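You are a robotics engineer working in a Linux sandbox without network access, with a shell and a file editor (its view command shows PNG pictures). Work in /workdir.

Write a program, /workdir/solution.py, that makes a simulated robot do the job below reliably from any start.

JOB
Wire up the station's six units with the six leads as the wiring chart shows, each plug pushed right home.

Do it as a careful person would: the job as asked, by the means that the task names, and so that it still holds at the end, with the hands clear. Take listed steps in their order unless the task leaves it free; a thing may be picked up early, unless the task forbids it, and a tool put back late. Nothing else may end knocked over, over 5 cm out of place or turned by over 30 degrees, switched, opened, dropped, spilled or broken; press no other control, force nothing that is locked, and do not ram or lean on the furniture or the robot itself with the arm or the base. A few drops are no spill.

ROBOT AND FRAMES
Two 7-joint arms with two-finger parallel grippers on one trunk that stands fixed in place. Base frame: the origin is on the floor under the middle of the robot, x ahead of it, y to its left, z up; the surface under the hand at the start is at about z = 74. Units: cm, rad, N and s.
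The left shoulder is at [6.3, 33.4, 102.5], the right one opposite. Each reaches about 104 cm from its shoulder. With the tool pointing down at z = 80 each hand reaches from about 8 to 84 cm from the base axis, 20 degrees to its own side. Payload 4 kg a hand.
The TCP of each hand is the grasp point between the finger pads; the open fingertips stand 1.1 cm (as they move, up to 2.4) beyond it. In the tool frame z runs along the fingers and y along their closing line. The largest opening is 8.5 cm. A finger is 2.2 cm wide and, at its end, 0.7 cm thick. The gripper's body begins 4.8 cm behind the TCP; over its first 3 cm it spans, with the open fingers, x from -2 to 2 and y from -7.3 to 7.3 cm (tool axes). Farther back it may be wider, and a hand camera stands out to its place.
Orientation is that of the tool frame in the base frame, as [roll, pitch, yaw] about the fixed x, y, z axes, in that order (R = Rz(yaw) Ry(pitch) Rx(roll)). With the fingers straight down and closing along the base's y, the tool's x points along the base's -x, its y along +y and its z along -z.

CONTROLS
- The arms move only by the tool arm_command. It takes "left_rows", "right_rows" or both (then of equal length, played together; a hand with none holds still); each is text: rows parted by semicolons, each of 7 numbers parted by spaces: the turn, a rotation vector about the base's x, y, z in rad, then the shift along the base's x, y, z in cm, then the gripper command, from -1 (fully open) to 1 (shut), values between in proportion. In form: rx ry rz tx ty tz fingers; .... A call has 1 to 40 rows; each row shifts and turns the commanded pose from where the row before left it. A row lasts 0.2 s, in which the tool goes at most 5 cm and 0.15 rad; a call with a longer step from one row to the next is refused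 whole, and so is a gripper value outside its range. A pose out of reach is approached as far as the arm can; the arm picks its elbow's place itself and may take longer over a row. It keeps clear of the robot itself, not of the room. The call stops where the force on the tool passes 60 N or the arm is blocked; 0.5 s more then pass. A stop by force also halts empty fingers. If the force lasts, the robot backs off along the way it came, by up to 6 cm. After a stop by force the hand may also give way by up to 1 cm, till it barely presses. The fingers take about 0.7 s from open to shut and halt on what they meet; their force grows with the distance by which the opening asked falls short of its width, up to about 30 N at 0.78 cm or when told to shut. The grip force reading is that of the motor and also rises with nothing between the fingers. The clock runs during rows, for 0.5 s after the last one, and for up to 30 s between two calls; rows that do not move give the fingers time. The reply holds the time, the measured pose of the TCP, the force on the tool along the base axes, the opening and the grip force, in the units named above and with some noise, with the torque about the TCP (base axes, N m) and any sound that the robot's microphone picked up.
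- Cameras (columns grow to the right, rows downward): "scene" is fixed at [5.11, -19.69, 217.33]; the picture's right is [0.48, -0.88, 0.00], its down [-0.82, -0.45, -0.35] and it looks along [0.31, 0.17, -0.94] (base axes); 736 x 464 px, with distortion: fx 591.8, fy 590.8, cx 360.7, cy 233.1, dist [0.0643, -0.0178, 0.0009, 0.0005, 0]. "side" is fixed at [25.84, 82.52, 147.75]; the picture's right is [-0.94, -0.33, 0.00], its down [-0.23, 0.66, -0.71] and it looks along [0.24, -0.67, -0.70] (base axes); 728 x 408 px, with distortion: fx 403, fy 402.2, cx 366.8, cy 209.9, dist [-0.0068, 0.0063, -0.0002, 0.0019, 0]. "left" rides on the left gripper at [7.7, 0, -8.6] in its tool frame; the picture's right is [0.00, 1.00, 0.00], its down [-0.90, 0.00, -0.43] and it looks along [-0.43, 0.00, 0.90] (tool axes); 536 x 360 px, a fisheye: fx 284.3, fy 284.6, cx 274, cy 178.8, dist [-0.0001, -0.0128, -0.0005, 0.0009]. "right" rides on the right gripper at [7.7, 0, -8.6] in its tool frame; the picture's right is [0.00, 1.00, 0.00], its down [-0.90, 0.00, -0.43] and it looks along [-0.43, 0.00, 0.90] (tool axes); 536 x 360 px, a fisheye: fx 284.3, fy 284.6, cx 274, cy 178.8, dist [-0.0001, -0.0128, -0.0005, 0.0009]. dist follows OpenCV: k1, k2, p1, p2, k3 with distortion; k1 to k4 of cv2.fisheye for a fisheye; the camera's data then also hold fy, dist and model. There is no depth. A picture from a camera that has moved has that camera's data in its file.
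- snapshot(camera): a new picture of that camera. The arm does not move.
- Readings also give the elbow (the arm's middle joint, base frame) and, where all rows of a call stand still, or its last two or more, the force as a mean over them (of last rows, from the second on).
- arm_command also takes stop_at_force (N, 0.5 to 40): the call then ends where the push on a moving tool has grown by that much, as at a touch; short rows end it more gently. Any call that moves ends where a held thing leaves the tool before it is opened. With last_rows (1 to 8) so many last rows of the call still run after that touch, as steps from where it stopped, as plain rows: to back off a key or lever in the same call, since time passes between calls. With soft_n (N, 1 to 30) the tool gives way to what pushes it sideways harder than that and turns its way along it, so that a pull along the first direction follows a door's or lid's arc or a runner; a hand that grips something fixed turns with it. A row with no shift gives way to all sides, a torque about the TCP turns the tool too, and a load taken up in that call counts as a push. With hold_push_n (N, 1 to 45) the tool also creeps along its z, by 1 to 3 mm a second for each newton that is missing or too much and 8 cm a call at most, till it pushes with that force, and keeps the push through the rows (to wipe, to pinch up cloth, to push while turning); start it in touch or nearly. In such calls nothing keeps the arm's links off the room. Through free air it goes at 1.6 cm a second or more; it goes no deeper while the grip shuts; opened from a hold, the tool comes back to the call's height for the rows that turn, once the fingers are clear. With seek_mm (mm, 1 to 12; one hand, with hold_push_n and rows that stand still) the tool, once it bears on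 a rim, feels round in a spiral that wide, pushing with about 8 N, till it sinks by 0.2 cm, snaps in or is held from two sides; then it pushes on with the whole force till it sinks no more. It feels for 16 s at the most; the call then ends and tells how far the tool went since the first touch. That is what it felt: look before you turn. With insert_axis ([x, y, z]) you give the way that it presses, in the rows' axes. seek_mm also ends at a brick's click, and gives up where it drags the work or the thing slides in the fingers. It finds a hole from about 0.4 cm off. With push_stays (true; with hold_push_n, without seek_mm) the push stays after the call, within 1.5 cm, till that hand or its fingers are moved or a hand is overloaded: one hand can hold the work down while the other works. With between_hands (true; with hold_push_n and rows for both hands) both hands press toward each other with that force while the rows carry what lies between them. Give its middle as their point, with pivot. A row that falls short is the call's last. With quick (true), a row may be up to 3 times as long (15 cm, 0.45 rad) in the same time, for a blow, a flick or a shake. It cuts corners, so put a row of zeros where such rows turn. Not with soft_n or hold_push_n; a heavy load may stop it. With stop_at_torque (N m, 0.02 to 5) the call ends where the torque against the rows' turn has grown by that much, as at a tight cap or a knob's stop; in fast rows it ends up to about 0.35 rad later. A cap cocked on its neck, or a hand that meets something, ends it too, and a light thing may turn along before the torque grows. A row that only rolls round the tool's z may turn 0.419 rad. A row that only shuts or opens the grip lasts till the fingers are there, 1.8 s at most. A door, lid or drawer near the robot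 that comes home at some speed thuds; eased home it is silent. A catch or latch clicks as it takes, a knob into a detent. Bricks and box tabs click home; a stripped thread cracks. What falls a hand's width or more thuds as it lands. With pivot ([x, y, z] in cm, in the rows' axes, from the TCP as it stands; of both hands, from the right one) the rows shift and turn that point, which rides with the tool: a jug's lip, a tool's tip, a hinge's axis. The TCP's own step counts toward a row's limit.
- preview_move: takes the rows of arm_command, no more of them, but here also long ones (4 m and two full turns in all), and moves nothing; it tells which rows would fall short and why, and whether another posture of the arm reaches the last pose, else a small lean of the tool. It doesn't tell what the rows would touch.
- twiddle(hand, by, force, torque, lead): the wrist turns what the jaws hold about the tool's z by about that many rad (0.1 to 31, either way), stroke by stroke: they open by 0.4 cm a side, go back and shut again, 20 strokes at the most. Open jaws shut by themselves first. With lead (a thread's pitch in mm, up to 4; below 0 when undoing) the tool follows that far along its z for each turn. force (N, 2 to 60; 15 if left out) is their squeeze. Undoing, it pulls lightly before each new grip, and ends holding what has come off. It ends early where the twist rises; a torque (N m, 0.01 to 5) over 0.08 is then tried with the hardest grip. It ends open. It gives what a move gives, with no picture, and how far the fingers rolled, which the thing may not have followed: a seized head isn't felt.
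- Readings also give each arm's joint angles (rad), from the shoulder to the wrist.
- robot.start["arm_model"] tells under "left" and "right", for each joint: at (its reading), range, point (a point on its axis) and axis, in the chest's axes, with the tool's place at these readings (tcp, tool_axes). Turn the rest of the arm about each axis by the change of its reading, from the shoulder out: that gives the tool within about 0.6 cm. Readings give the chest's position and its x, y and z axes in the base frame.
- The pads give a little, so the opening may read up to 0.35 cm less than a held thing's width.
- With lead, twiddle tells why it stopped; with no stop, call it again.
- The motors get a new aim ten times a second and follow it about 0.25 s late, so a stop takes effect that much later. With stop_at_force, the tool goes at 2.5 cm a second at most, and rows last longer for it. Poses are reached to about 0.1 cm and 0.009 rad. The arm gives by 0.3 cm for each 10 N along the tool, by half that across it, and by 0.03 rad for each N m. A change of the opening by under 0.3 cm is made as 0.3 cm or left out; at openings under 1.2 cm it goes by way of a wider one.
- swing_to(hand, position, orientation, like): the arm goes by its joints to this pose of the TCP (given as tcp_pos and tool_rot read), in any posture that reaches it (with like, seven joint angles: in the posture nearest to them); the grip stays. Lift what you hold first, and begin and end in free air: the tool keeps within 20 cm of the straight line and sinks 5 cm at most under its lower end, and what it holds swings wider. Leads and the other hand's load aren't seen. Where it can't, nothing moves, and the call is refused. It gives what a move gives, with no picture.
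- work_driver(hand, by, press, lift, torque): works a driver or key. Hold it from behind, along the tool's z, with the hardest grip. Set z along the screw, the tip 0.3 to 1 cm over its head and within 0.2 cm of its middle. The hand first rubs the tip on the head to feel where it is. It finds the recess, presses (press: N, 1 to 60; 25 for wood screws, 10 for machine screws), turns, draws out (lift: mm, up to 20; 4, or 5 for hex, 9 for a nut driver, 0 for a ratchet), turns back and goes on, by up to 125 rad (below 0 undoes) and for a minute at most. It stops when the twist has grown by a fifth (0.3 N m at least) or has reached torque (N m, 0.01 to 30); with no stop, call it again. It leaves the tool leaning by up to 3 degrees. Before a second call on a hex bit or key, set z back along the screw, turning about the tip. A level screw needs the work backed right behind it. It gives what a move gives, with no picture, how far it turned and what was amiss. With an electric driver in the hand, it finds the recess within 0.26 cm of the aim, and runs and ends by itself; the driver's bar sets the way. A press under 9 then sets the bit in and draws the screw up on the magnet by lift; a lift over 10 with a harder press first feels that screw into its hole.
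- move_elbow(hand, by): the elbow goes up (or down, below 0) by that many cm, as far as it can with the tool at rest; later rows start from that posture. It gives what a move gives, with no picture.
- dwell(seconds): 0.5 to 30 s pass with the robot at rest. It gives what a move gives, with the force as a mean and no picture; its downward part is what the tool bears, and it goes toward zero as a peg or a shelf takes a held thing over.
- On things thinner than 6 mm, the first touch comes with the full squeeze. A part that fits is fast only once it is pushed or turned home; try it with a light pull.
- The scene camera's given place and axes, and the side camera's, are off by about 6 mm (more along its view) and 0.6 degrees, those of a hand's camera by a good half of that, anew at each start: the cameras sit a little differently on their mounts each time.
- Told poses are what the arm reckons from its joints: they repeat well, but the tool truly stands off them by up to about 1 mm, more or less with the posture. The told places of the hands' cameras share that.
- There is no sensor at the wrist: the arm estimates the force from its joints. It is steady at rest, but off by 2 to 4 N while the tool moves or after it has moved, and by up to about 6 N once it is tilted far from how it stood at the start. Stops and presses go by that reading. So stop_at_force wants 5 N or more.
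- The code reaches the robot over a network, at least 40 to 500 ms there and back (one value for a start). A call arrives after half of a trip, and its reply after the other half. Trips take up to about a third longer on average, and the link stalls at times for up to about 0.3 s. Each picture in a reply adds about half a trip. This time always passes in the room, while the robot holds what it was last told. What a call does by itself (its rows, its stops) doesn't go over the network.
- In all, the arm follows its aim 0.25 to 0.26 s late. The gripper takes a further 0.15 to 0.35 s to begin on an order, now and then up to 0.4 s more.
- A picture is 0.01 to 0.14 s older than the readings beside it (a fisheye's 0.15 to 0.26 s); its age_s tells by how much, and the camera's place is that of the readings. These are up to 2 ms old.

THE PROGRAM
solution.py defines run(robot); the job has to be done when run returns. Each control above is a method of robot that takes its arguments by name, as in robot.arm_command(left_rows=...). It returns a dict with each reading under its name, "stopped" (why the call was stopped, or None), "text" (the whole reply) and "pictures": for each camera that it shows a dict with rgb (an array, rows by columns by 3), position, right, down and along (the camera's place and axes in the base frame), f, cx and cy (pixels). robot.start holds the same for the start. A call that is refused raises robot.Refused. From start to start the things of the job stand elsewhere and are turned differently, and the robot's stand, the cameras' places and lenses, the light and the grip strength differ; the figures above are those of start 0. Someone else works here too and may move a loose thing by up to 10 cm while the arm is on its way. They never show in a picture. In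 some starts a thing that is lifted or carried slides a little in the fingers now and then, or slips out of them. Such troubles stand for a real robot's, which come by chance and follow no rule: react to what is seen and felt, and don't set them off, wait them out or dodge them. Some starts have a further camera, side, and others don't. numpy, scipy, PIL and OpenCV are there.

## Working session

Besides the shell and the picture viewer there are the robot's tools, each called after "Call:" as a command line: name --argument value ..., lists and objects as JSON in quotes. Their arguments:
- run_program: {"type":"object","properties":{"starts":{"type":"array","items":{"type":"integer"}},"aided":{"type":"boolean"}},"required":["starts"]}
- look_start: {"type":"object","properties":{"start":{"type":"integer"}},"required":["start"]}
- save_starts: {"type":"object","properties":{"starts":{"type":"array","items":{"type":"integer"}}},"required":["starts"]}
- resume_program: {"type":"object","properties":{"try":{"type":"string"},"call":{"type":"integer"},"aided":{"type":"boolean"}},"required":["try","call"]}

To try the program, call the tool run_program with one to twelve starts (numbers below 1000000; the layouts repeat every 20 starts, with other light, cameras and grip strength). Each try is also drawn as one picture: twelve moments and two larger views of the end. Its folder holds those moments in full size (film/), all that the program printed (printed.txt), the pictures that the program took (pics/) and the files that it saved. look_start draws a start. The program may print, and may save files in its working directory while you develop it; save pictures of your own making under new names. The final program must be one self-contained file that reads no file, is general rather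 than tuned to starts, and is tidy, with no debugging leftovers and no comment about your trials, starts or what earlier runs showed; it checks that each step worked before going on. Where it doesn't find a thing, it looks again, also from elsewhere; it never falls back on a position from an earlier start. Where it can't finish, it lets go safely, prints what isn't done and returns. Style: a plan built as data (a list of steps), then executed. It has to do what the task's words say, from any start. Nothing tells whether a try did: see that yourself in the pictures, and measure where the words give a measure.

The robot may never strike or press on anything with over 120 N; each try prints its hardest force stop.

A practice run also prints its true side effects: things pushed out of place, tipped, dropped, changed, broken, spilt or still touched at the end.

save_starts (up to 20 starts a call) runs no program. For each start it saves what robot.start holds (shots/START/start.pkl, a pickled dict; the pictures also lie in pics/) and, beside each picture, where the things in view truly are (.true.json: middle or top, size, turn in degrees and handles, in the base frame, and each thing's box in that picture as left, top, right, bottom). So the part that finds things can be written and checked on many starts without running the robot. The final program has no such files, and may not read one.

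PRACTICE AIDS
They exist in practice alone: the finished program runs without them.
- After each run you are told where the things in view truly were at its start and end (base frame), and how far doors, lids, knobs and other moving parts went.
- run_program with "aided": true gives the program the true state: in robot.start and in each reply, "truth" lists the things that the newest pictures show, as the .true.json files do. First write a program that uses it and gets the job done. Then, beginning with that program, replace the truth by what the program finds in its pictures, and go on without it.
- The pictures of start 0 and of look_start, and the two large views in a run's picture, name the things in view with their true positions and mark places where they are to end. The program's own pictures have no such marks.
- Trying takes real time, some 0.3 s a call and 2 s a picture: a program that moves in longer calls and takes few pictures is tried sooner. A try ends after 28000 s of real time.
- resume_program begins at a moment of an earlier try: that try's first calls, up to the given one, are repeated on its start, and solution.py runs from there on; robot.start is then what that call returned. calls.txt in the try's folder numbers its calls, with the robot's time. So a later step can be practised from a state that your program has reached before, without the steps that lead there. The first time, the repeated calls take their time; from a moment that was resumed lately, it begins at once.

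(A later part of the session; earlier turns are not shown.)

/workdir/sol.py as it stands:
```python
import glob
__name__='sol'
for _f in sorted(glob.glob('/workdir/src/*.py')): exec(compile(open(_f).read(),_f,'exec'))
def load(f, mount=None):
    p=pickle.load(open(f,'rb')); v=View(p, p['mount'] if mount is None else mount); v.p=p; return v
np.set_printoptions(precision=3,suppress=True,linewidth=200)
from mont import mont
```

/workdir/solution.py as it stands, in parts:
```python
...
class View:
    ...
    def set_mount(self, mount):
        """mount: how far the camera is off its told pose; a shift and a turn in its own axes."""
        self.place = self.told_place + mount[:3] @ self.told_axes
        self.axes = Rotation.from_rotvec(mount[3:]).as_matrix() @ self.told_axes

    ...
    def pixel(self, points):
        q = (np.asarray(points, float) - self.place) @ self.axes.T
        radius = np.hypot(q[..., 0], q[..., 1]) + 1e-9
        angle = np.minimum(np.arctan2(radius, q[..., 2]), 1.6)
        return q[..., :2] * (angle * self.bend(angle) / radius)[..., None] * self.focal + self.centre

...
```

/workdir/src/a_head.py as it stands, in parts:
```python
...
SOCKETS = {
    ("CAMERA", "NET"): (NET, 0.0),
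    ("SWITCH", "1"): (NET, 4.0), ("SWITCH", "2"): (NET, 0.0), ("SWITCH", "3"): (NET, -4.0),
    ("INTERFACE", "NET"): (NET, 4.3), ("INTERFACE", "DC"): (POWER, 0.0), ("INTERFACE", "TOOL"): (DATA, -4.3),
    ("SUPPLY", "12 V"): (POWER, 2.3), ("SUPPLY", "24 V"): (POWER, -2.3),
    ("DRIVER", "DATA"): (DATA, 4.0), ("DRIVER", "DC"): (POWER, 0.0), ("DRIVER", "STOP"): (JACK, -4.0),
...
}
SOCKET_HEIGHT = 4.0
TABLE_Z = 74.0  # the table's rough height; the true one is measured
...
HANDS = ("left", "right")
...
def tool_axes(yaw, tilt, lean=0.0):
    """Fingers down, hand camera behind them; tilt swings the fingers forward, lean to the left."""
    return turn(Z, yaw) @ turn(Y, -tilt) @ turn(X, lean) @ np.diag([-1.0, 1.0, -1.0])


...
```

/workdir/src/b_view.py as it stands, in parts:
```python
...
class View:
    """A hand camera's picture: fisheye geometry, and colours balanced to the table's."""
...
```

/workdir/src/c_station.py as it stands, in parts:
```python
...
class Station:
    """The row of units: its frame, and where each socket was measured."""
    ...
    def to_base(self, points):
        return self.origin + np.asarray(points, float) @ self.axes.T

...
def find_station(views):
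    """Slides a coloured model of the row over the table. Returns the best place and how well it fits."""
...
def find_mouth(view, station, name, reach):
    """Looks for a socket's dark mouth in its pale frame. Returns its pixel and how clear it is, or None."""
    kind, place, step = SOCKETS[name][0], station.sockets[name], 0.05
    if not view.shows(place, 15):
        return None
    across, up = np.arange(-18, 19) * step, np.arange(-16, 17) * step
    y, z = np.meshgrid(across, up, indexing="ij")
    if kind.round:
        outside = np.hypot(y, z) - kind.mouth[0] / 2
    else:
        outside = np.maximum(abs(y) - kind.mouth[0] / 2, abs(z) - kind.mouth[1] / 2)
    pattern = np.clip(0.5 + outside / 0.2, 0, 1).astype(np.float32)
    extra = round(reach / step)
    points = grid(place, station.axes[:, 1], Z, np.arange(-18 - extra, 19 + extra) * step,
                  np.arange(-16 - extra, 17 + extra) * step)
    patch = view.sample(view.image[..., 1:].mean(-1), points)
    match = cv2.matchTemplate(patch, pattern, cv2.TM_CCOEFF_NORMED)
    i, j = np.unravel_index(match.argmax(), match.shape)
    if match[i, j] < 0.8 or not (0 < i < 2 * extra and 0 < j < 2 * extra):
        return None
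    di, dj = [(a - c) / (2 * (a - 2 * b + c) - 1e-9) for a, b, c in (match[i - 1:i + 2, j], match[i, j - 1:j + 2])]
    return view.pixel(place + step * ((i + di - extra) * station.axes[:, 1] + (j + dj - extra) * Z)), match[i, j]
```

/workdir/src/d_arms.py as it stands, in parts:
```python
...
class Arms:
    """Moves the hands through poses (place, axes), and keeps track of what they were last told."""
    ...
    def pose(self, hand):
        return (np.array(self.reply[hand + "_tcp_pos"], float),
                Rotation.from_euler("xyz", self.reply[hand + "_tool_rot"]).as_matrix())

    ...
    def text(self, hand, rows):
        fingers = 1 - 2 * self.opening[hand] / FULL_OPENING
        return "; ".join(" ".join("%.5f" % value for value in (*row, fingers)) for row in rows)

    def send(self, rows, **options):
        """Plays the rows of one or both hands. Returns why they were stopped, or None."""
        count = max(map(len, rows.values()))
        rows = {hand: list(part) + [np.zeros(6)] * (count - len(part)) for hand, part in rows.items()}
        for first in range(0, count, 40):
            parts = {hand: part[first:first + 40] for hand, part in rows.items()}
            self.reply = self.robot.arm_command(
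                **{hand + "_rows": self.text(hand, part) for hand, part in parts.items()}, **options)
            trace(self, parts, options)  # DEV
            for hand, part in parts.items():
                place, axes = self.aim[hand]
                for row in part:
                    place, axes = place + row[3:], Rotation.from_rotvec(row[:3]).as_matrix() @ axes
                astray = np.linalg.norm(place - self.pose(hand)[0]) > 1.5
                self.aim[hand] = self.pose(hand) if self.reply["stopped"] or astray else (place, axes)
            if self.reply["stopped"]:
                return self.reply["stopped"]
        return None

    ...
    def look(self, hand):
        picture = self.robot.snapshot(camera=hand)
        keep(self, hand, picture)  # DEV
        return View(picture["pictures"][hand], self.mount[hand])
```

```bash
cd /workdir; cat mont.py pv.py; ls runs runs/*; ls shots/0 shots/0/pics; cat e2.py
```

```text
import sys, cv2, numpy as np
def mont(ims, cols, scale=1.0, labels=None):
    ims=[cv2.resize(i,None,fx=scale,fy=scale,interpolation=cv2.INTER_CUBIC if scale>1 else cv2.INTER_AREA) for i in ims]
    h=max(i.shape[0] for i in ims); w=max(i.shape[1] for i in ims)
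    rows=(len(ims)+cols-1)//cols
    out=np.zeros((rows*h,cols*w,3),np.uint8)
    for k,i in enumerate(ims):
        if i.ndim==2: i=cv2.cvtColor(i,cv2.COLOR_GRAY2BGR)
        r,c=divmod(k,cols); out[r*h:r*h+i.shape[0],c*w:c*w+i.shape[1]]=i
        if labels: cv2.putText(out,str(labels[k]),(c*w+4,r*h+18),0,0.6,(0,255,255),2)
    return out
if __name__=='__main__':
    out,cols,scale=sys.argv[1],int(sys.argv[2]),float(sys.argv[3])
    fs=sys.argv[4:]
    cv2.imwrite(out,mont([cv2.imread(f) for f in fs],cols,scale,[f[-28:] for f in fs]))
import sys,pickle,cv2,glob
from mont import mont
out,cols,scale=sys.argv[1],int(sys.argv[2]),float(sys.argv[3])
fs=sys.argv[4:]
cv2.imwrite(out,mont([pickle.load(open(f,'rb'))['rgb'][::-1,::-1,::-1].copy() for f in fs],cols,scale,[f.split('/')[-1] for f in fs]))
runs:
002_start0
003_start0
004_start0
004_start11
004_start13
004_start6

runs/002_start0:
calls.txt
film
film.png
p000_left_unit.pkl
p001_right_unit.pkl
p002_left_unit.pkl
p003_right_unit.pkl
p004_left_unit.pkl
p005_right_unit.pkl
p006_left_low.pkl
p007_right_low.pkl
p008_left_plug.pkl
p009_right_plug.pkl
p010_left_plug.pkl
p011_right_plug.pkl
p012_left_plug.pkl
p013_right_plug.pkl
p014_right_near.pkl
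p015_left_near.pkl
p016_left_shut.pkl
pics
printed.txt
solution.py

runs/003_start0:
calls.txt
film
film.png
p000_right_over.pkl
p001_right_down.pkl
p002_right_shut.pkl
p003_right_up.pkl
p004_right_before.pkl
p005_left_before.pkl
p006_right_in.pkl
p007_left_in.pkl
p008_right_after.pkl
p009_left_after.pkl
p010_right_over.pkl
p011_right_down.pkl
p012_right_shut.pkl
p013_right_up.pkl
p014_right_before.pkl
p015_left_before.pkl
p016_right_in.pkl
p017_left_in.pkl
p018_right_after.pkl
p019_left_after.pkl
p020_right_end.pkl
pics
printed.txt
solution.py

runs/004_start0:
cal.pk
calls.txt
film
film.png
p000_left_cal.pkl
p001_right_cal.pkl
p002_left_cal.pkl
p003_right_cal.pkl
p004_left_cal.pkl
p005_right_cal.pkl
p006_left_cal.pkl
p007_right_cal.pkl
p008_left_cal.pkl
p009_right_cal.pkl
p010_left_cal.pkl
p011_right_cal.pkl
p012_left_survey.pkl
p013_right_survey.pkl
p014_left_fingers.pkl
p015_right_fingers.pkl
pics
printed.txt
solution.py
trace.txt

runs/004_start11:
cal.pk
calls.txt
film
film.png
p000_left_cal.pkl
p001_right_cal.pkl
p002_left_cal.pkl
p003_right_cal.pkl
p004_left_cal.pkl
p005_right_cal.pkl
p006_left_cal.pkl
p007_right_cal.pkl
p008_left_cal.pkl
p009_right_cal.pkl
p010_left_cal.pkl
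p011_right_cal.pkl
p012_left_survey.pkl
p013_right_survey.pkl
p014_left_fingers.pkl
p015_right_fingers.pkl
pics
printed.txt
solution.py
trace.txt

runs/004_start13:
cal.pk
calls.txt
film
film.png
p000_left_cal.pkl
p001_right_cal.pkl
p002_left_cal.pkl
p003_right_cal.pkl
p004_left_cal.pkl
p005_right_cal.pkl
p006_left_cal.pkl
p007_right_cal.pkl
p008_left_cal.pkl
p009_right_cal.pkl
p010_left_cal.pkl
p011_right_cal.pkl
p012_left_survey.pkl
p013_right_survey.pkl
p014_left_fingers.pkl
p015_right_fingers.pkl
pics
printed.txt
solution.py
trace.txt

runs/004_start6:
cal.pk
calls.txt
film
film.png
p000_left_cal.pkl
p001_right_cal.pkl
p002_left_cal.pkl
p003_right_cal.pkl
p004_left_cal.pkl
p005_right_cal.pkl
p006_left_cal.pkl
p007_right_cal.pkl
p008_left_cal.pkl
p009_right_cal.pkl
p010_left_cal.pkl
p011_right_cal.pkl
p012_left_survey.pkl
p013_right_survey.pkl
p014_left_fingers.pkl
p015_right_fingers.pkl
pics
printed.txt
solution.py
trace.txt
shots/0:
pics
start.pkl

shots/0/pics:
000_left.json
000_left.png
000_left.true.json
000_right.json
000_right.png
000_right.true.json
000_scene.json
000_scene.png
000_scene.true.json
000_side.json
000_side.png
000_side.true.json

def gcmd(w): return 1 - 2*w/8.5
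def short(g, h):
    r = g.last
    extra = [l for l in r['text'].split('\n') if not any(l.startswith(k) for k in ('left_', 'right_', 'chest', 't:', 'left joints', 'right joints'))]
    return 't=%.1f pos %s rot %s F %s T %s w %.2f gf %.1f stop %s %s' % (r['t'], r[h+'_tcp_pos'], r[h+'_tool_rot'], r[h+'_ft_force'], r[h+'_ft_torque'], r[h+'_grip_width'], r[h+'_grasp_force'], r['stopped'], extra)
def still(g, h, n=2, **kw): return g.send({h: [[0]*6+[g.grip[h]]]*n}, **kw)
def plugs(g, col, cam='scene'):
    r = g.robot.snapshot(camera=cam)
    return [t for t in r['truth'] if t['name'] == col+' plug']
TILT = .2
def run(robot):
    g = Rig(robot); h = 'right'
    g.grip[h] = gcmd(1.4)
    g.go(h, ([45, -52, 80], tool_rot(0, 0)), ([45, -52, 77.2], tool_rot(0, 0))); still(g, h); print(short(g, h))
    g.go(h, ([45, -52, 75.5], tool_rot(0, 0)), step=.1, stop_at_force=6); print('touch', short(g, h)); still(g, h); print(short(g, h))
    g.go(h, ([45, -52, 82], tool_rot(0, 0)))
    g.go('left', ([46, 5, 84], tool_rot(-1.1, .6)))
    for col, near, sy, w, front, nose, mode in [('green', (49.4, -42.1), -22.5, 1.7, 1.6, .8, 'plain'), ('orange', (41.6, -35.8), -26.65, 1.2, 1.6, .8, 'seek')]:
        t = min(plugs(g, col, 'right'), key=lambda t: np.hypot(t['centre'][0]-near[0], t['centre'][1]-near[1]))
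        c = np.array(t['centre']); c[2] = 74 + t['size'][1]/2; yaw = math.radians((t['yaw']+90+180) % 360-180); print(t)
        R = tool_rot(yaw, TILT)
        zt = 74 + .12 + 2.45*math.cos(TILT) + 1.1*math.sin(TILT)
        s = (zt - c[2])/math.cos(TILT)
        ax = np.array([math.cos(yaw), math.sin(yaw), 0])
        p = c - .2*ax - s*R[:, 2]
        inhand = R.T @ (c - p)
        g.grip[h] = gcmd(w+1.4)
        g.go(h, (p+[0, 0, 7], R)); still(g, h); g.snap(h, 'over')
        g.go(h, (p+[0, 0, 1.5], R)); g.go(h, (p, R), step=.5, stop_at_force=8); still(g, h); print('down', short(g, h)); g.snap(h, 'down')
        g.grip[h] = 1; still(g, h, 1); print('shut', short(g, h)); g.snap(h, 'shut')
        g.go(h, (p+[0, 0, 6], R), step=2); still(g, h); print('up', short(g, h)); g.snap(h, 'up'); print(plugs(g, col, h))
        R = tool_rot(0, TILT)
        tip = lambda gap: np.array([57.35 - gap - front - nose, sy, 78.0]) - R @ inhand
        g.go(h, (tip(4)+[0, 0, 2], R), (tip(1), R), step=2); still(g, h); print('before', short(g, h), tip(1)); g.snap(h, 'before'); g.snap('left', 'before'); print(plugs(g, col, h))
        if mode == 'plain':
            for gap in [.3, 0, -.2, -.4, -.6, -.8, -1, -1.2, -1.4]:
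                p0, _ = g.pose(h)
                g.go(h, (tip(gap), R), step=.2, stop_at_force=20); print(gap, short(g, h))
                if g.last['stopped']: break
        else:
            g.go(h, (tip(.3)+[0, .25, .15], R)); still(g, h, 2, hold_push_n=20, seek_mm=5, insert_axis=[1, 0, 0]); print(short(g, h))
        still(g, h); print('in', short(g, h)); g.snap(h, 'in'); g.snap('left', 'in'); print(plugs(g, col, h))
        g.grip[h] = gcmd(w+1.2); still(g, h, 1); print('open', short(g, h))
        p, _ = g.pose(h); g.go(h, (p+[-1, 0, 6], R)); still(g, h); g.snap(h, 'after'); g.snap('left', 'after'); print(plugs(g, col, h))
    g.go(h, ([45, -25, 95], R)); g.snap(h, 'end')
```

View /workdir/start0/pics/000_scene.png

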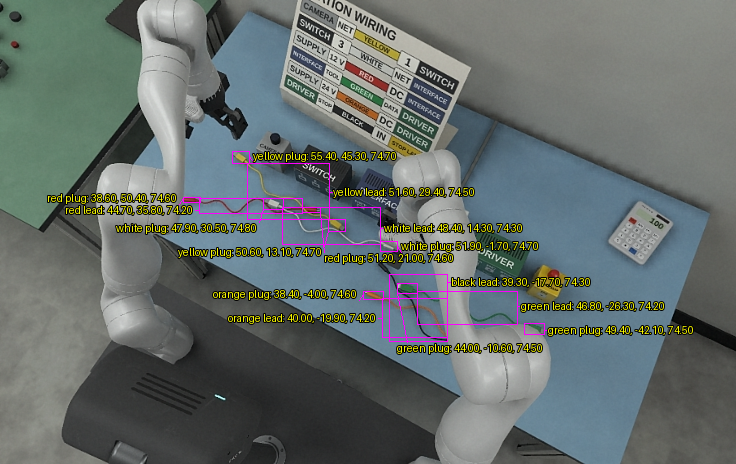

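```bash
cd /workdir; python3 pv.py v/a.png 2 1.4 runs/004_start{0,6,11}/p01[23]*; cat shots/0/pics/000_scene.true.json | head -c 2500
```

```text
{"time_s": 0.0, "things": [{"name": "yellow lead", "centre": [51.6, 29.4, 74.5], "corners": [[51.0, 15.4, 74.7], [51.0, 15.4, 74.7], [55.0, 42.9, 74.7], [55.0, 42.9, 74.7]], "top_z": 75.1, "box": [247, 163, 329, 219]}, {"name": "yellow plug", "centre": [55.4, 45.3, 74.7], "size": [1.5, 1.4, 5.1], "yaw": -8.0, "tilt": 90, "foot_top_z": [74.0, 75.4], "box": [232, 151, 249, 163]}, {"name": "yellow plug", "centre": [50.6, 13.1, 74.7], "size": [1.5, 1.4, 5.1], "yaw": 172.0, "tilt": 90, "foot_top_z": [74.0, 75.4], "box": [328, 219, 345, 231]}, {"name": "white lead", "centre": [48.4, 14.3, 74.3], "corners": [[48.2, 28.1, 74.7], [51.6, 0.6, 74.7], [51.6, 0.6, 74.7], [48.2, 28.1, 74.7]], "top_z": 74.7, "box": [282, 207, 380, 244]}, {"name": "white plug", "centre": [47.9, 30.5, 74.8], "size": [1.5, 1.4, 5.1], "yaw": 6.0, "tilt": 91, "foot_top_z": [74.0, 75.5], "box": [263, 198, 283, 209]}, {"name": "white plug", "centre": [51.9, -1.7, 74.7], "size": [1.5, 1.4, 5.1], "yaw": -173.0, "tilt": 90, "foot_top_z": [74.0, 75.4], "box": [380, 241, 397, 251]}, {"name": "red lead", "centre": [44.7, 35.8, 74.2], "corners": [[39.5, 48.3, 74.6], [50.3, 23.1, 74.6], [50.3, 23.1, 74.6], [39.5, 48.3, 74.6]], "top_z": 74.6, "box": [199, 198, 302, 213]}, {"name": "red plug", "centre": [38.6, 50.4, 74.6], "size": [1.2, 1.2, 5.0], "yaw": 23.0, "tilt": 90, "foot_top_z": [74.0, 75.2], "box": [183, 197, 200, 202]}, {"name": "red plug", "centre": [51.2, 21.0, 74.6], "size": [1.2, 1.2, 5.0], "yaw": -157.0, "tilt": 90, "foot_top_z": [74.0, 75.2], "box": [302, 207, 320, 212]}, {"name": "green lead", "centre": [46.8, -26.3, 74.2], "corners": [[44.4, -12.9, 74.5], [49.1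, -39.8, 74.6], [49.1, -39.8, 74.6], [44.4, -12.9, 74.5]], "top_z": 74.6, "box": [417, 291, 517, 324]}, {"name": "green plug", "centre": [44.0, -10.6, 74.5], "size": [1.7, 1.1, 4.9], "yaw": 10.0, "tilt": 90, "foot_top_z": [74.0, 75.1], "box": [397, 283, 417, 293]}, {"name": "green plug", "centre": [49.4, -42.1, 74.5], "size": [1.7, 1.1, 4.9], "yaw": -170.0, "tilt": 90, "foot_top_z": [74.0, 75.1], "box": [524, 323, 544, 334]}, {"name": "orange lead", "centre": [40.0, -19.9, 74.2], "corners": [[38.7, -6.2, 74.6], [41.4, -33.5, 74.6], [41.4, -33.5, 74.6], [38.7, -6.2, 74.6]], "top_z": 74.6, "box": [382, 298, 447, 337]}, {"name": "orange plug", "centre": [38.4, -4.0, 74.6], "size": [1.2, 1.2, 5.0], "yaw": 6.0, "tilt": 90, "foot_top_z": [74.0, 75.2], "box": [363, 291, 383, 299]}, {"name": "orange plug", "centre": [41.6, -35.8, 74.6], "s
```

View /workdir/v/a.png

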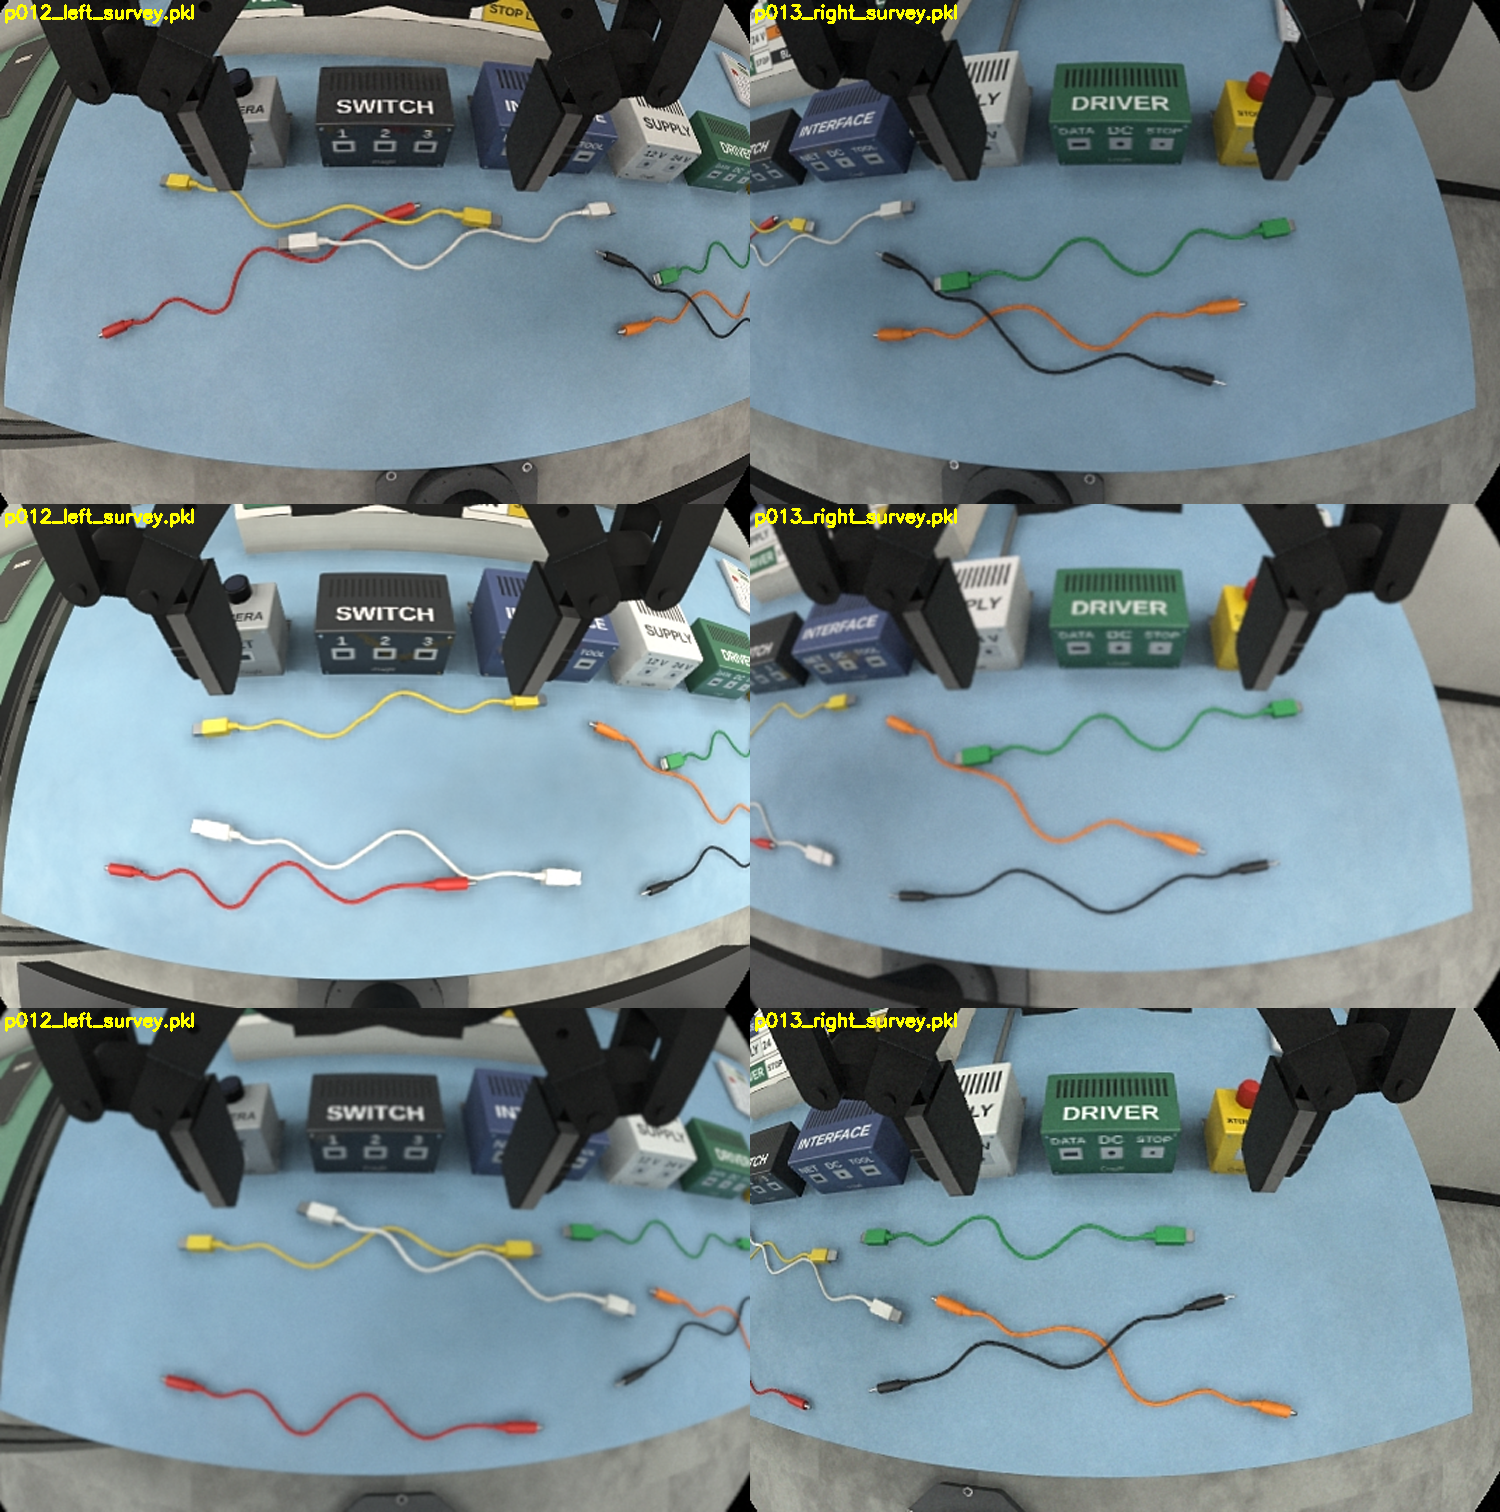

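```bash
cd /workdir; cat > t8.py <<'EOF'
exec(open('sol.py').read())
import json
rows=pickle.load(open('rows.pkl','rb'))
sv=pickle.load(open('shots/0/start.pkl','rb'))
print([ (j['range']) for j in sv['arm_model']['left']['joints']] if 'joints' in sv['arm_model']['left'] else sv['arm_model']['left'])
for s in range(20):
    sv=pickle.load(open(f'shots/{s}/start.pkl','rb'))
    st,q=find_station([View(sv['pictures'][h]) for h in HANDS])
    x0=51.8+5*round((st.origin[0]-51.8)/5); y0=-1.5+5*round((st.origin[1]+1.5)/5)
    pl={}
    for f in glob.glob(f'shots/{s}/pics/*.true.json'):
        for t in json.load(open(f))['things']:
            if t['name'].endswith('plug'): pl.setdefault(t['name'][:-5],{})[round(t['centre'][1])]=(t['centre'][0]-x0,t['centre'][1]-y0)
            if t['name']=='black lead': pl['black']={round(c[1]):(c[0]-x0,c[1]-y0) for c in t['corners']}
    print('%2d %.0f %3.0f '%(s,x0,y0)+' | '.join(c[0]+' '+' '.join('%5.1f,%3.0f'%p for k,p in sorted(pl.get(c,{}).items(),reverse=True)) for c in ['yellow','white','red','green','orange','black']))
EOF
python3 t8.py; python3 pv.py v/a.png 3 1.0 runs/003_start0/p01[0-9]*right* runs/003_start0/p01[579]*left*
```

```text
{'at': [0.65083, 0.38467, 1.15401, 1.44775, -0.35133, 1.53275, -2.65447], 'range': [[-3.05433, 3.05433], [-2.19911, 2.19911], [-3.05433, 3.05433], [0.03491, 2.53073], [-3.05433, 3.05433], [-2.04204, 2.04204], [-3.05433, 3.05433]], 'point': [[6.0, 33.0, -12.84], [6.33, 33.43, 0.0], [12.99, 29.15, 19.5], [19.55, 23.84, 38.78], [38.22, 33.07, 37.79], [47.58, 38.02, 37.4], [47.61, 38.0, 20.66]], 'axis': [[0.0, 0.0, -1.0], [0.6058, 0.7956, 0.0], [0.2985, -0.2273, 0.9269], [-0.4291, 0.8355, 0.3431], [0.8827, 0.4685, -0.037], [-0.4689, 0.8833, -0.0008], [0.0013, -0.0002, -1.0]], 'slides': [False, False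, False, False, False, False, False], 'tcp': [47.63, 37.99, 6.45], 'tool_axes': [[-1.0, -0.0009, -0.0013], [-0.0009, 1.0, -0.0002], [0.0013, -0.0002, -1.0]]}
 0 57  -2 y  -1.4, 47  -6.2, 15 | w  -8.9, 32  -4.9, -0 | r -18.2, 52  -5.6, 22 | g -12.8, -9  -7.4,-41 | o -18.4, -2 -15.2,-34 | b -11.4, -3 -20.7,-30
 1 67 -12 y   0.9, 47  -2.3, 14 | w -19.1, 34 -21.1,  2 | r -23.8, 44 -21.6, 12 | g  -5.2, -3  -8.8,-34 | o -25.9,  6 -16.1,-24 | b -22.3, -9 -22.6,-36
 2 57  -2 y -11.6, 33 -10.4,  2 | w -15.7, 41 -13.2,  9 | r -21.8, 36 -24.0,  4 | g  -5.1, -2 -12.8,-33 | o -17.2, -0 -22.2,-32 | b -19.6,-15 -14.7,-42
 3 72  -2 y  -3.1, 40 -11.3,  8 | w -18.1, 34 -25.6,  2 | r -21.4, 44 -26.2, 13 | g -12.0, -5  -7.2,-36 | o  -3.1,-16  -6.2,-48 | b -24.7, -8 -21.0,-35
 4 57 -16 y  -7.2, 37  -9.3,  4 | w -21.1, 35 -16.5,  3 | r -22.7, 27 -19.7, -4 | g -10.6, -2  -8.2,-34 | o -23.8,  5 -18.7,-26 | b -13.5,-17 -10.8,-45
 5 57 -12 y  -8.8, 29 -16.3, -3 | w -24.5, 41 -19.1,  9 | r -17.1, 48 -15.7, 16 | g  -3.1, -5  -7.4,-37 | o  -7.4, -6 -17.7,-36 | b -26.9, -6 -24.7,-34
 6 52 -22 y  -6.3, 41  -3.2,  9 | w -16.8, 40 -21.5,  8 | r -21.5, 50 -21.4, 18 | g -10.0,-11  -4.6,-42 | o  -6.4, -1 -18.4,-31 | b -24.0, -7 -21.0,-35
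 7 52  -2 y   5.7, 48  -5.2, 18 | w -15.3, 38 -26.9, 10 | r -23.0, 28 -12.3, -3 | g  -4.6, -2 -12.6,-33 | o  -4.1,-14 -11.9,-45 | b -25.1, -2 -22.5,-30
 8 62  -2 y -11.3, 44  -4.4, 12 | w -20.4, 37 -19.5,  4 | r -16.1, 47 -25.6, 16 | g  -5.9,  5  -6.9,-27 | o -17.7, -7 -16.4,-39 | b -23.8, -2 -21.4,-29
 9 67 -16 y  -6.4, 40  -8.6,  8 | w -20.9, 42 -14.5, 10 | r -21.6, 30 -21.1, -2 | g  -9.8, -9  -4.7,-41 | o -17.7, -5 -14.0,-37 | b -22.5,-15 -12.9,-41
10 62 -12 y   0.6, 46  -4.7, 14 | w  -3.0, 38  -9.4,  6 | r -24.6, 36 -26.5,  4 | g  -4.5,-13  -4.1,-45 | o -20.7, -8 -21.6,-40 | b -14.4, -4 -21.8,-31
11 72 -16 y  -8.3, 42  -8.9, 10 | w  -5.1, 29 -15.1, -2 | r -22.5, 42 -26.3, 11 | g  -6.8,  1  -7.4,-30 | o -14.3, -9 -24.5,-40 | b -22.2, -5 -14.6,-32
12 67 -16 y  -3.5, 35  -7.3,  3 | w  -7.3, 28 -12.6, -4 | r -20.5, 38 -20.6,  6 | g  -3.3, -1  -7.2,-33 | o  -4.5,-10  -2.8,-42 | b -24.5, -3 -24.0,-31
13 72  -2 y  -0.9, 49  -9.5, 18 | w -15.9, 35 -12.2,  2 | r -20.3, 50 -24.8, 18 | g  -6.1, -1 -11.6,-32 | o -13.6, -8  -9.8,-39 | b -26.3, -1 -22.2,-28
14 57  -2 y -10.7, 44 -12.5, 11 | w -19.5, 40 -17.5,  8 | r -24.2, 42 -25.2, 10 | g  -7.3, -4  -4.9,-35 | o -13.3, -1 -19.8,-32 | b -26.1,-15 -18.0,-42
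15 67  -2 y  -0.8, 34  -3.6,  1 | w -13.9, 36 -14.2,  4 | r -21.7, 44 -23.4, 12 | g -13.1, -4 -12.9,-36 | o -17.7,-10 -17.5,-42 | b -22.5, -5 -24.8,-32
16 62  -6 y -13.6, 41  -8.0,  9 | w -20.0, 32  -9.8,  1 | r -22.0, 43 -24.4, 11 | g  -8.3, -8  -4.2,-40 | o -14.0, -4  -8.1,-36 | b -24.2,-16 -14.0,-42
17 62  -6 y  -2.9, 45 -12.2, 14 | w  -7.2, 54  -1.8, 22 | r -21.2, 48 -23.2, 16 | g  -4.6, -6  -4.2,-38 | o -26.1,  6 -20.3,-25 | b -24.8, -7 -24.9,-35
18 67  -2 y  -7.8, 33 -11.7,  0 | w  -7.2, 50  -4.6, 18 | r -25.0, 30 -26.3, -2 | g  -4.3,  6 -11.0,-25 | o  -4.1,-12 -13.3,-42 | b -22.5,-12 -20.7,-39
19 72  -6 y   1.8, 46  -9.8, 16 | w -18.2, 31 -17.7, -1 | r -23.8, 42 -27.1, 11 | g  -3.4,  1 -10.5,-30 | o -22.5, -7 -17.5,-38 | b -14.8, -4 -22.0,-30
```

View /workdir/v/a.png

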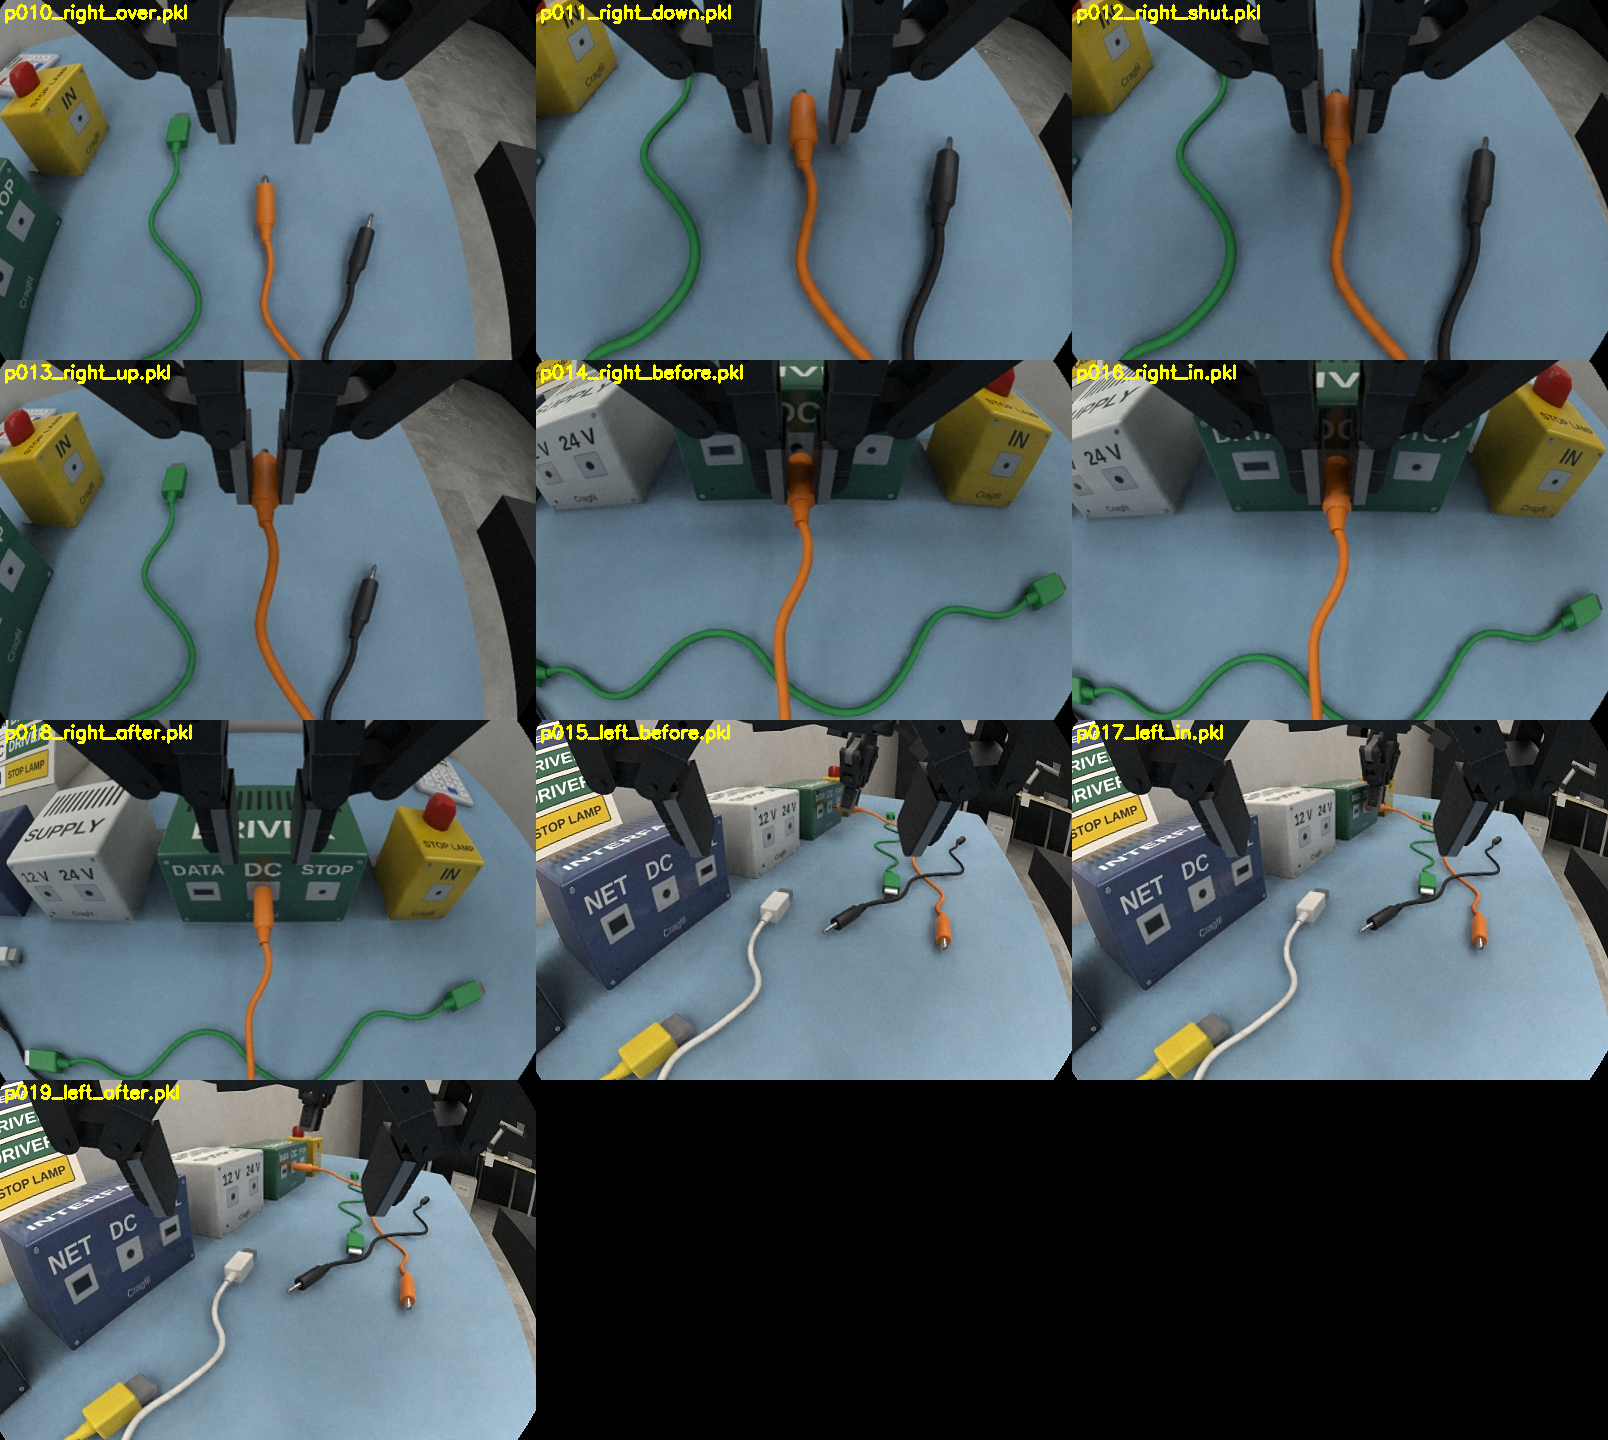

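```bash
cd /workdir; grep -h -o "\['.*" runs/004_start*/trace.txt | sort | uniq -c | sort -rn | cut -c1-400 | head; grep -n "snap\|left the tool" runs/003_start0/printed.txt | cut -c1-900; head -5 runs/003_start0/calls.txt | cut -c1-300
```

```text
      2 ['right hand out of reach, approached as far as the arm can: row 2 (row 2: joint 4, 7 at its end (1 is at the shoulder); short by 0.7 cm and 0.017 rad)']
      2 ['right hand out of reach, approached as far as the arm can: row 2 (row 2: joint 4 at its end (1 is at the shoulder); short by 0.8 cm and 0.017 rad)']
      2 ['left hand out of reach, approached as far as the arm can: row 9 (row 9: joint 7 at its end (1 is at the shoulder); short by 1.6 cm and 0.105 rad)']
8:STOPPED stopped in row 1 (right hand): the held thing left the tool; the commanded pose is now the measured one
9:up t=24.6 pos [49.25, -41.51, 82.76] rot [3.138, 0.203, 1.747] F [0.9, 0.5, 0.2] T [-0.15, 0.2, -0.12] w 0.00 gf 23.8 stop stopped in row 1 (right hand): the held thing left the tool; the commanded pose is now the measured one ['stopped in row 1 (right hand): the held thing left the tool; the commanded pose is now the measured one']
34:t=66.1 pos [55.05, -26.48, 80.32] rot [3.14, 0.103, -3.133] F [-0.4, -0.2, -1.4] T [-0.1, 0.09, -0.06] w 1.19 gf 30.2 stop stopped in row 2 (right hand): it sank and bears again, or is held from two sides; the commanded pose is now the measured one ['the right tool went since the first touch: [1.05, -0.03, 0.05]', 'heard: snap', 'stopped in row 2 (right hand): it sank and bears again, or is held from two sides; the commanded pose is now the measured one']
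1 4.2 s arm_command
2 5.9 s arm_command
3 9.0 s arm_command
4 10.0 s arm_command
5 11.0 s arm_command
```

```bash
cd /workdir; python3 - <<'EOF'
s=open('src/c_station.py').read()
s=s.rstrip()+'''


def calibrate(station, views):
    """Fits the station, its sockets and both cameras' mounts to the socket mouths that the views show.

    Returns the station, the mounts, and the sockets that were seen at least twice where the fit puts them.
    """
    names, mounts = list(SOCKETS), {}
    slack = np.concatenate([[5.0, 5.0, 0.2, 2.0], np.tile([0.4] * 3 + [0.007] * 3, 2),
                            np.tile([0.05, 0.3, 0.05], len(names))])
    first = np.concatenate([station.origin[:2], [station.yaw, station.origin[2]], np.zeros(len(slack) - 4)])

    def apply(change):
        values = first + change
        fitted = Station(*values[:4])
        for name, offset in zip(names, values[16:].reshape(-1, 3)):
            fitted.sockets[name] += fitted.axes @ offset
        for hand, mount in zip(HANDS, values[4:16].reshape(2, 6)):
            mounts[hand] = mount
            for view in views[hand]:
                view.set_mount(mount)
        return fitted

    def errors(change):
        fitted = apply(change)
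        return np.array([view.pixel(fitted.sockets[name]) - pixel for view, name, pixel in marks]).reshape(-1, 2)

    change = np.zeros(len(slack))
    for reach in (1.5, 0.4):
        station = apply(change)
        marks = [(view, name, find_mouth(view, station, name, reach)) for hand in HANDS for view in views[hand]
                 for name in names if np.linalg.norm(station.sockets[name] - view.place) < 33]
        marks = [mark for mark in marks if mark[2] is not None]
        change = least_squares(lambda values: np.concatenate([2 * errors(values).ravel(), values / slack]),
                               change, x_scale=slack, loss="soft_l1").x
    good = [mark[1] for mark, error in zip(marks, errors(change)) if np.linalg.norm(error) < 1.5]
    return apply(change), mounts, {name for name in names if good.count(name) >= 2}


'''
s=s.replace('Returns its pixel and how clear it is, or None.','Returns its pixel, or None.').replace("(j + dj - extra) * Z)), match[i, j]","(j + dj - extra) * Z))")
open('src/c_station.py','w').write(s)
s=open('src/a_head.py').read().replace('SOCKET_HEIGHT = 4.0','SOCKET_HEIGHT = 4.1'); open('src/a_head.py','w').write(s)
s=open('src/d_arms.py').read()
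s=s.replace('''                astray = np.linalg.norm(place - self.pose(hand)[0]) > 1.5
''','''                astray = hand + " hand out of reach" in self.reply["text"]
''')
open('src/d_arms.py','w').write(s)
EOF
cat > build.py <<'EOF'
import sys,glob,re
files=sorted(glob.glob('/workdir/src/*.py'))
final='final' in sys.argv
out=''
for f in files:
    if final and 'z_dev' in f: continue
    t=open(f).read().rstrip()+'\n\n\n'
    if final: t=''.join(l for l in t.splitlines(True) if not l.rstrip().endswith('# DEV'))
    out+=t
for f in sys.argv[1:]:
    if f!='final': out+=open(f).read()
open('/workdir/solution.py','w').write(out.rstrip()+'\n')
compile(out,'solution.py','exec'); print(len(out.splitlines()),'lines')
EOF
cat > e4.py <<'EOF'
CAMERA = np.array([7.6, 0, -8.6])
def looking(st, y, dist, yaw, tilt, lean=0., off=.12):
    R = tool_axes(st.yaw+yaw, tilt, lean)
    d = R @ np.array([-math.sin(.44-off), 0, math.cos(.44-off)])
    cam = st.to_base([0, y, 4]) - dist*d
    return cam - R @ CAMERA, R
def log(*a): print(*a, file=_LOG, flush=True)
def run(robot):
    a = Arms(robot)
    st, q = find_station([View(robot.start['pictures'][h]) for h in HANDS])
    for h, s in zip(HANDS, (1, -1)):
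        try:
            a.reply = robot.swing_to(hand=h, position=[45, 33*s, 104], orientation=[math.pi, 0, math.pi], like=[-0.07*s*-1, 0.81, 0.63*s, 1.76, 2.5*s, -0.79, 0.88*s])
            log(a.reply['text']); a.aim[h] = a.pose(h)
        except robot.Refused as e: log('refused', e)
    for h, s in zip(HANDS, (1, -1)):
        for x, y in ((45, 33), (32, 33), (60, 0), (40, -15), (55, 62), (28, 5)):
            for yaw in (3.1, -3.1):
                poses = [(np.array([x, y*s, 85.]), tool_axes(0, .1))]+[(np.array([x, y*s, 77.]), tool_axes(yaw*k/8, .1)) for k in range(9)]
                r = robot.preview_move(**{h+'_rows': a.text(h, a.rows(h, poses, 500, 3))})
                log(h, x, y*s, yaw, {k: v for k, v in r.items() if k != 'text'} if x == 45 else '', r['text'][:500])
    views = {h: [] for h in HANDS}
    for (y, dist, yaw, tilt) in [(22,27,0,.3), (34,21,0,.5), (26,24,-.6,.5), (12,24,.6,.5), (4,21,0,.5)]:
        a.send({'left': a.rows('left', [looking(st, y, dist, yaw, tilt)]), 'right': a.rows('right', [looking(st, y-43, dist, yaw, tilt)])})
        TAG[0] = 'cal'
        for h in HANDS: views[h].append(a.look(h))
    t0 = time.time(); st, a.mount, seen = calibrate(st, views); print(time.time()-t0, st.origin, st.yaw, len(seen))
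    log(a.mount); log(np.array(list(st.sockets.values())).round(2))
EOF
python3 build.py e4.py
```

```text
600 lines
```

Call:
run_program --starts '[7,11]' --aided true

```text
start 7: the program ran to its end; ended at 38 s after 41 calls; force stops 0; side effects: none; picture: runs/005_start7/film.png
truly, at the start (base frame, cm): yellow lead middle [50.5, 32.3, 74.4]; yellow plug middle [57.5, 46.7, 74.7], turned -20.0 degrees; yellow plug middle [46.6, 16.1, 74.7], turned 160.0 degrees; white lead middle [33.5, 21.6, 74.3]; white plug middle [36.5, 36.8, 74.7], turned 10.0 degrees; white plug middle [24.9, 8.5, 74.7], turned 146.0 degrees; red lead middle [33.9, 11.0, 74.4]; red plug middle [28.8, 26.0, 74.6], turned 17.0 degrees; red plug middle [39.5, -4.1, 74.6], turned -163.0 degrees; green lead middle [43.3, -18.9, 74.2]; green plug middle [47.2, -3.5, 74.5], turned -14.0 degrees; green plug middle [39.2, -34.4, 74.5], turned 165.0 degrees; orange lead middle [43.8, -31.2, 74.2]; orange plug middle [47.7, -15.7, 74.6], turned -14.0 degrees; orange plug middle [39.9, -46.7, 74.6], turned 166.0 degrees; black lead middle [27.9, -17.7, 74.2]
truly, at the end (base frame, cm): yellow lead middle [50.5, 32.3, 74.4]; yellow plug middle [57.5, 46.7, 74.7], turned -20.0 degrees; yellow plug middle [46.6, 16.1, 74.7], turned 160.0 degrees; white lead middle [33.5, 21.6, 74.3]; white plug middle [36.5, 36.8, 74.7], turned 10.0 degrees; white plug middle [24.9, 8.5, 74.7], turned 146.0 degrees; red lead middle [33.9, 11.0, 74.4]; red plug middle [28.8, 26.0, 74.6], turned 17.0 degrees; red plug middle [39.5, -4.1, 74.6], turned -163.0 degrees; green lead middle [43.3, -18.9, 74.2]; green plug middle [47.2, -3.5, 74.5], turned -14.0 degrees; green plug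 middle [39.2, -34.4, 74.5], turned 165.0 degrees; orange lead middle [43.8, -31.2, 74.2]; orange plug middle [47.7, -15.7, 74.6], turned -14.0 degrees; orange plug middle [39.9, -46.7, 74.6], turned 166.0 degrees; black lead middle [27.9, -17.7, 74.2]
0.8871517181396484 [51.67934219 -1.39548125 73.83300262] 0.0033130362963149744 13

start 11: the program ran to its end; ended at 44 s after 41 calls; force stops 0; side effects: none; picture: runs/005_start11/film.png
truly, at the start (base frame, cm): yellow lead middle [63.2, 9.2, 74.3]; yellow plug middle [63.5, 25.5, 74.7], turned -1.0 degrees; yellow plug middle [62.9, -7.0, 74.7], turned 179.0 degrees; white lead middle [61.3, -2.4, 74.3]; white plug middle [66.7, 12.9, 74.7], turned -18.0 degrees; white plug middle [56.7, -18.0, 74.7], turned 162.0 degrees; red lead middle [47.3, 10.2, 74.2]; red plug middle [49.3, 26.0, 74.6], turned -7.0 degrees; red plug middle [45.5, -5.8, 74.6], turned 173.0 degrees; green lead middle [64.8, -31.0, 74.2]; green plug middle [65.0, -15.1, 74.5], turned -1.0 degrees; green plug middle [64.4, -47.0, 74.5], turned 179.0 degrees; orange lead middle [52.4, -40.9, 74.2]; orange plug middle [57.5, -25.7, 74.6], turned -19.0 degrees; orange plug middle [47.3, -56.0, 74.6], turned 162.0 degrees; black lead middle [53.3, -34.9, 74.4]
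truly, at the end (base frame, cm): yellow lead middle [63.2, 9.2, 74.3]; yellow plug middle [63.5, 25.5, 74.7], turned -1.0 degrees; yellow plug middle [62.9, -7.0, 74.7], turned 179.0 degrees; white lead middle [61.3, -2.4, 74.3]; white plug middle [66.7, 12.9, 74.7], turned -18.0 degrees; white plug middle [56.7, -18.0, 74.7], turned 162.0 degrees; red lead middle [47.3, 10.2, 74.2]; red plug middle [49.3, 26.0, 74.6], turned -7.0 degrees; red plug middle [45.5, -5.8, 74.6], turned 173.0 degrees; green lead middle [64.8, -31.0, 74.2]; green plug middle [65.0, -15.1, 74.5], turned -1.0 degrees; green plug middle [64.4, -47.0, 74.5], turned 179.0 degrees; orange lead middle [52.4, -40.9, 74.2]; orange plug middle [57.5, -25.7, 74.6], turned -19.0 degrees; orange plug middle [47.3, -56.0, 74.6], turned 162.0 degrees; black lead middle [53.3, -34.9, 74.4]
0.8239436149597168 [ 71.853228   -16.47158893  73.82278877] 0.0009288393374839547 13
```

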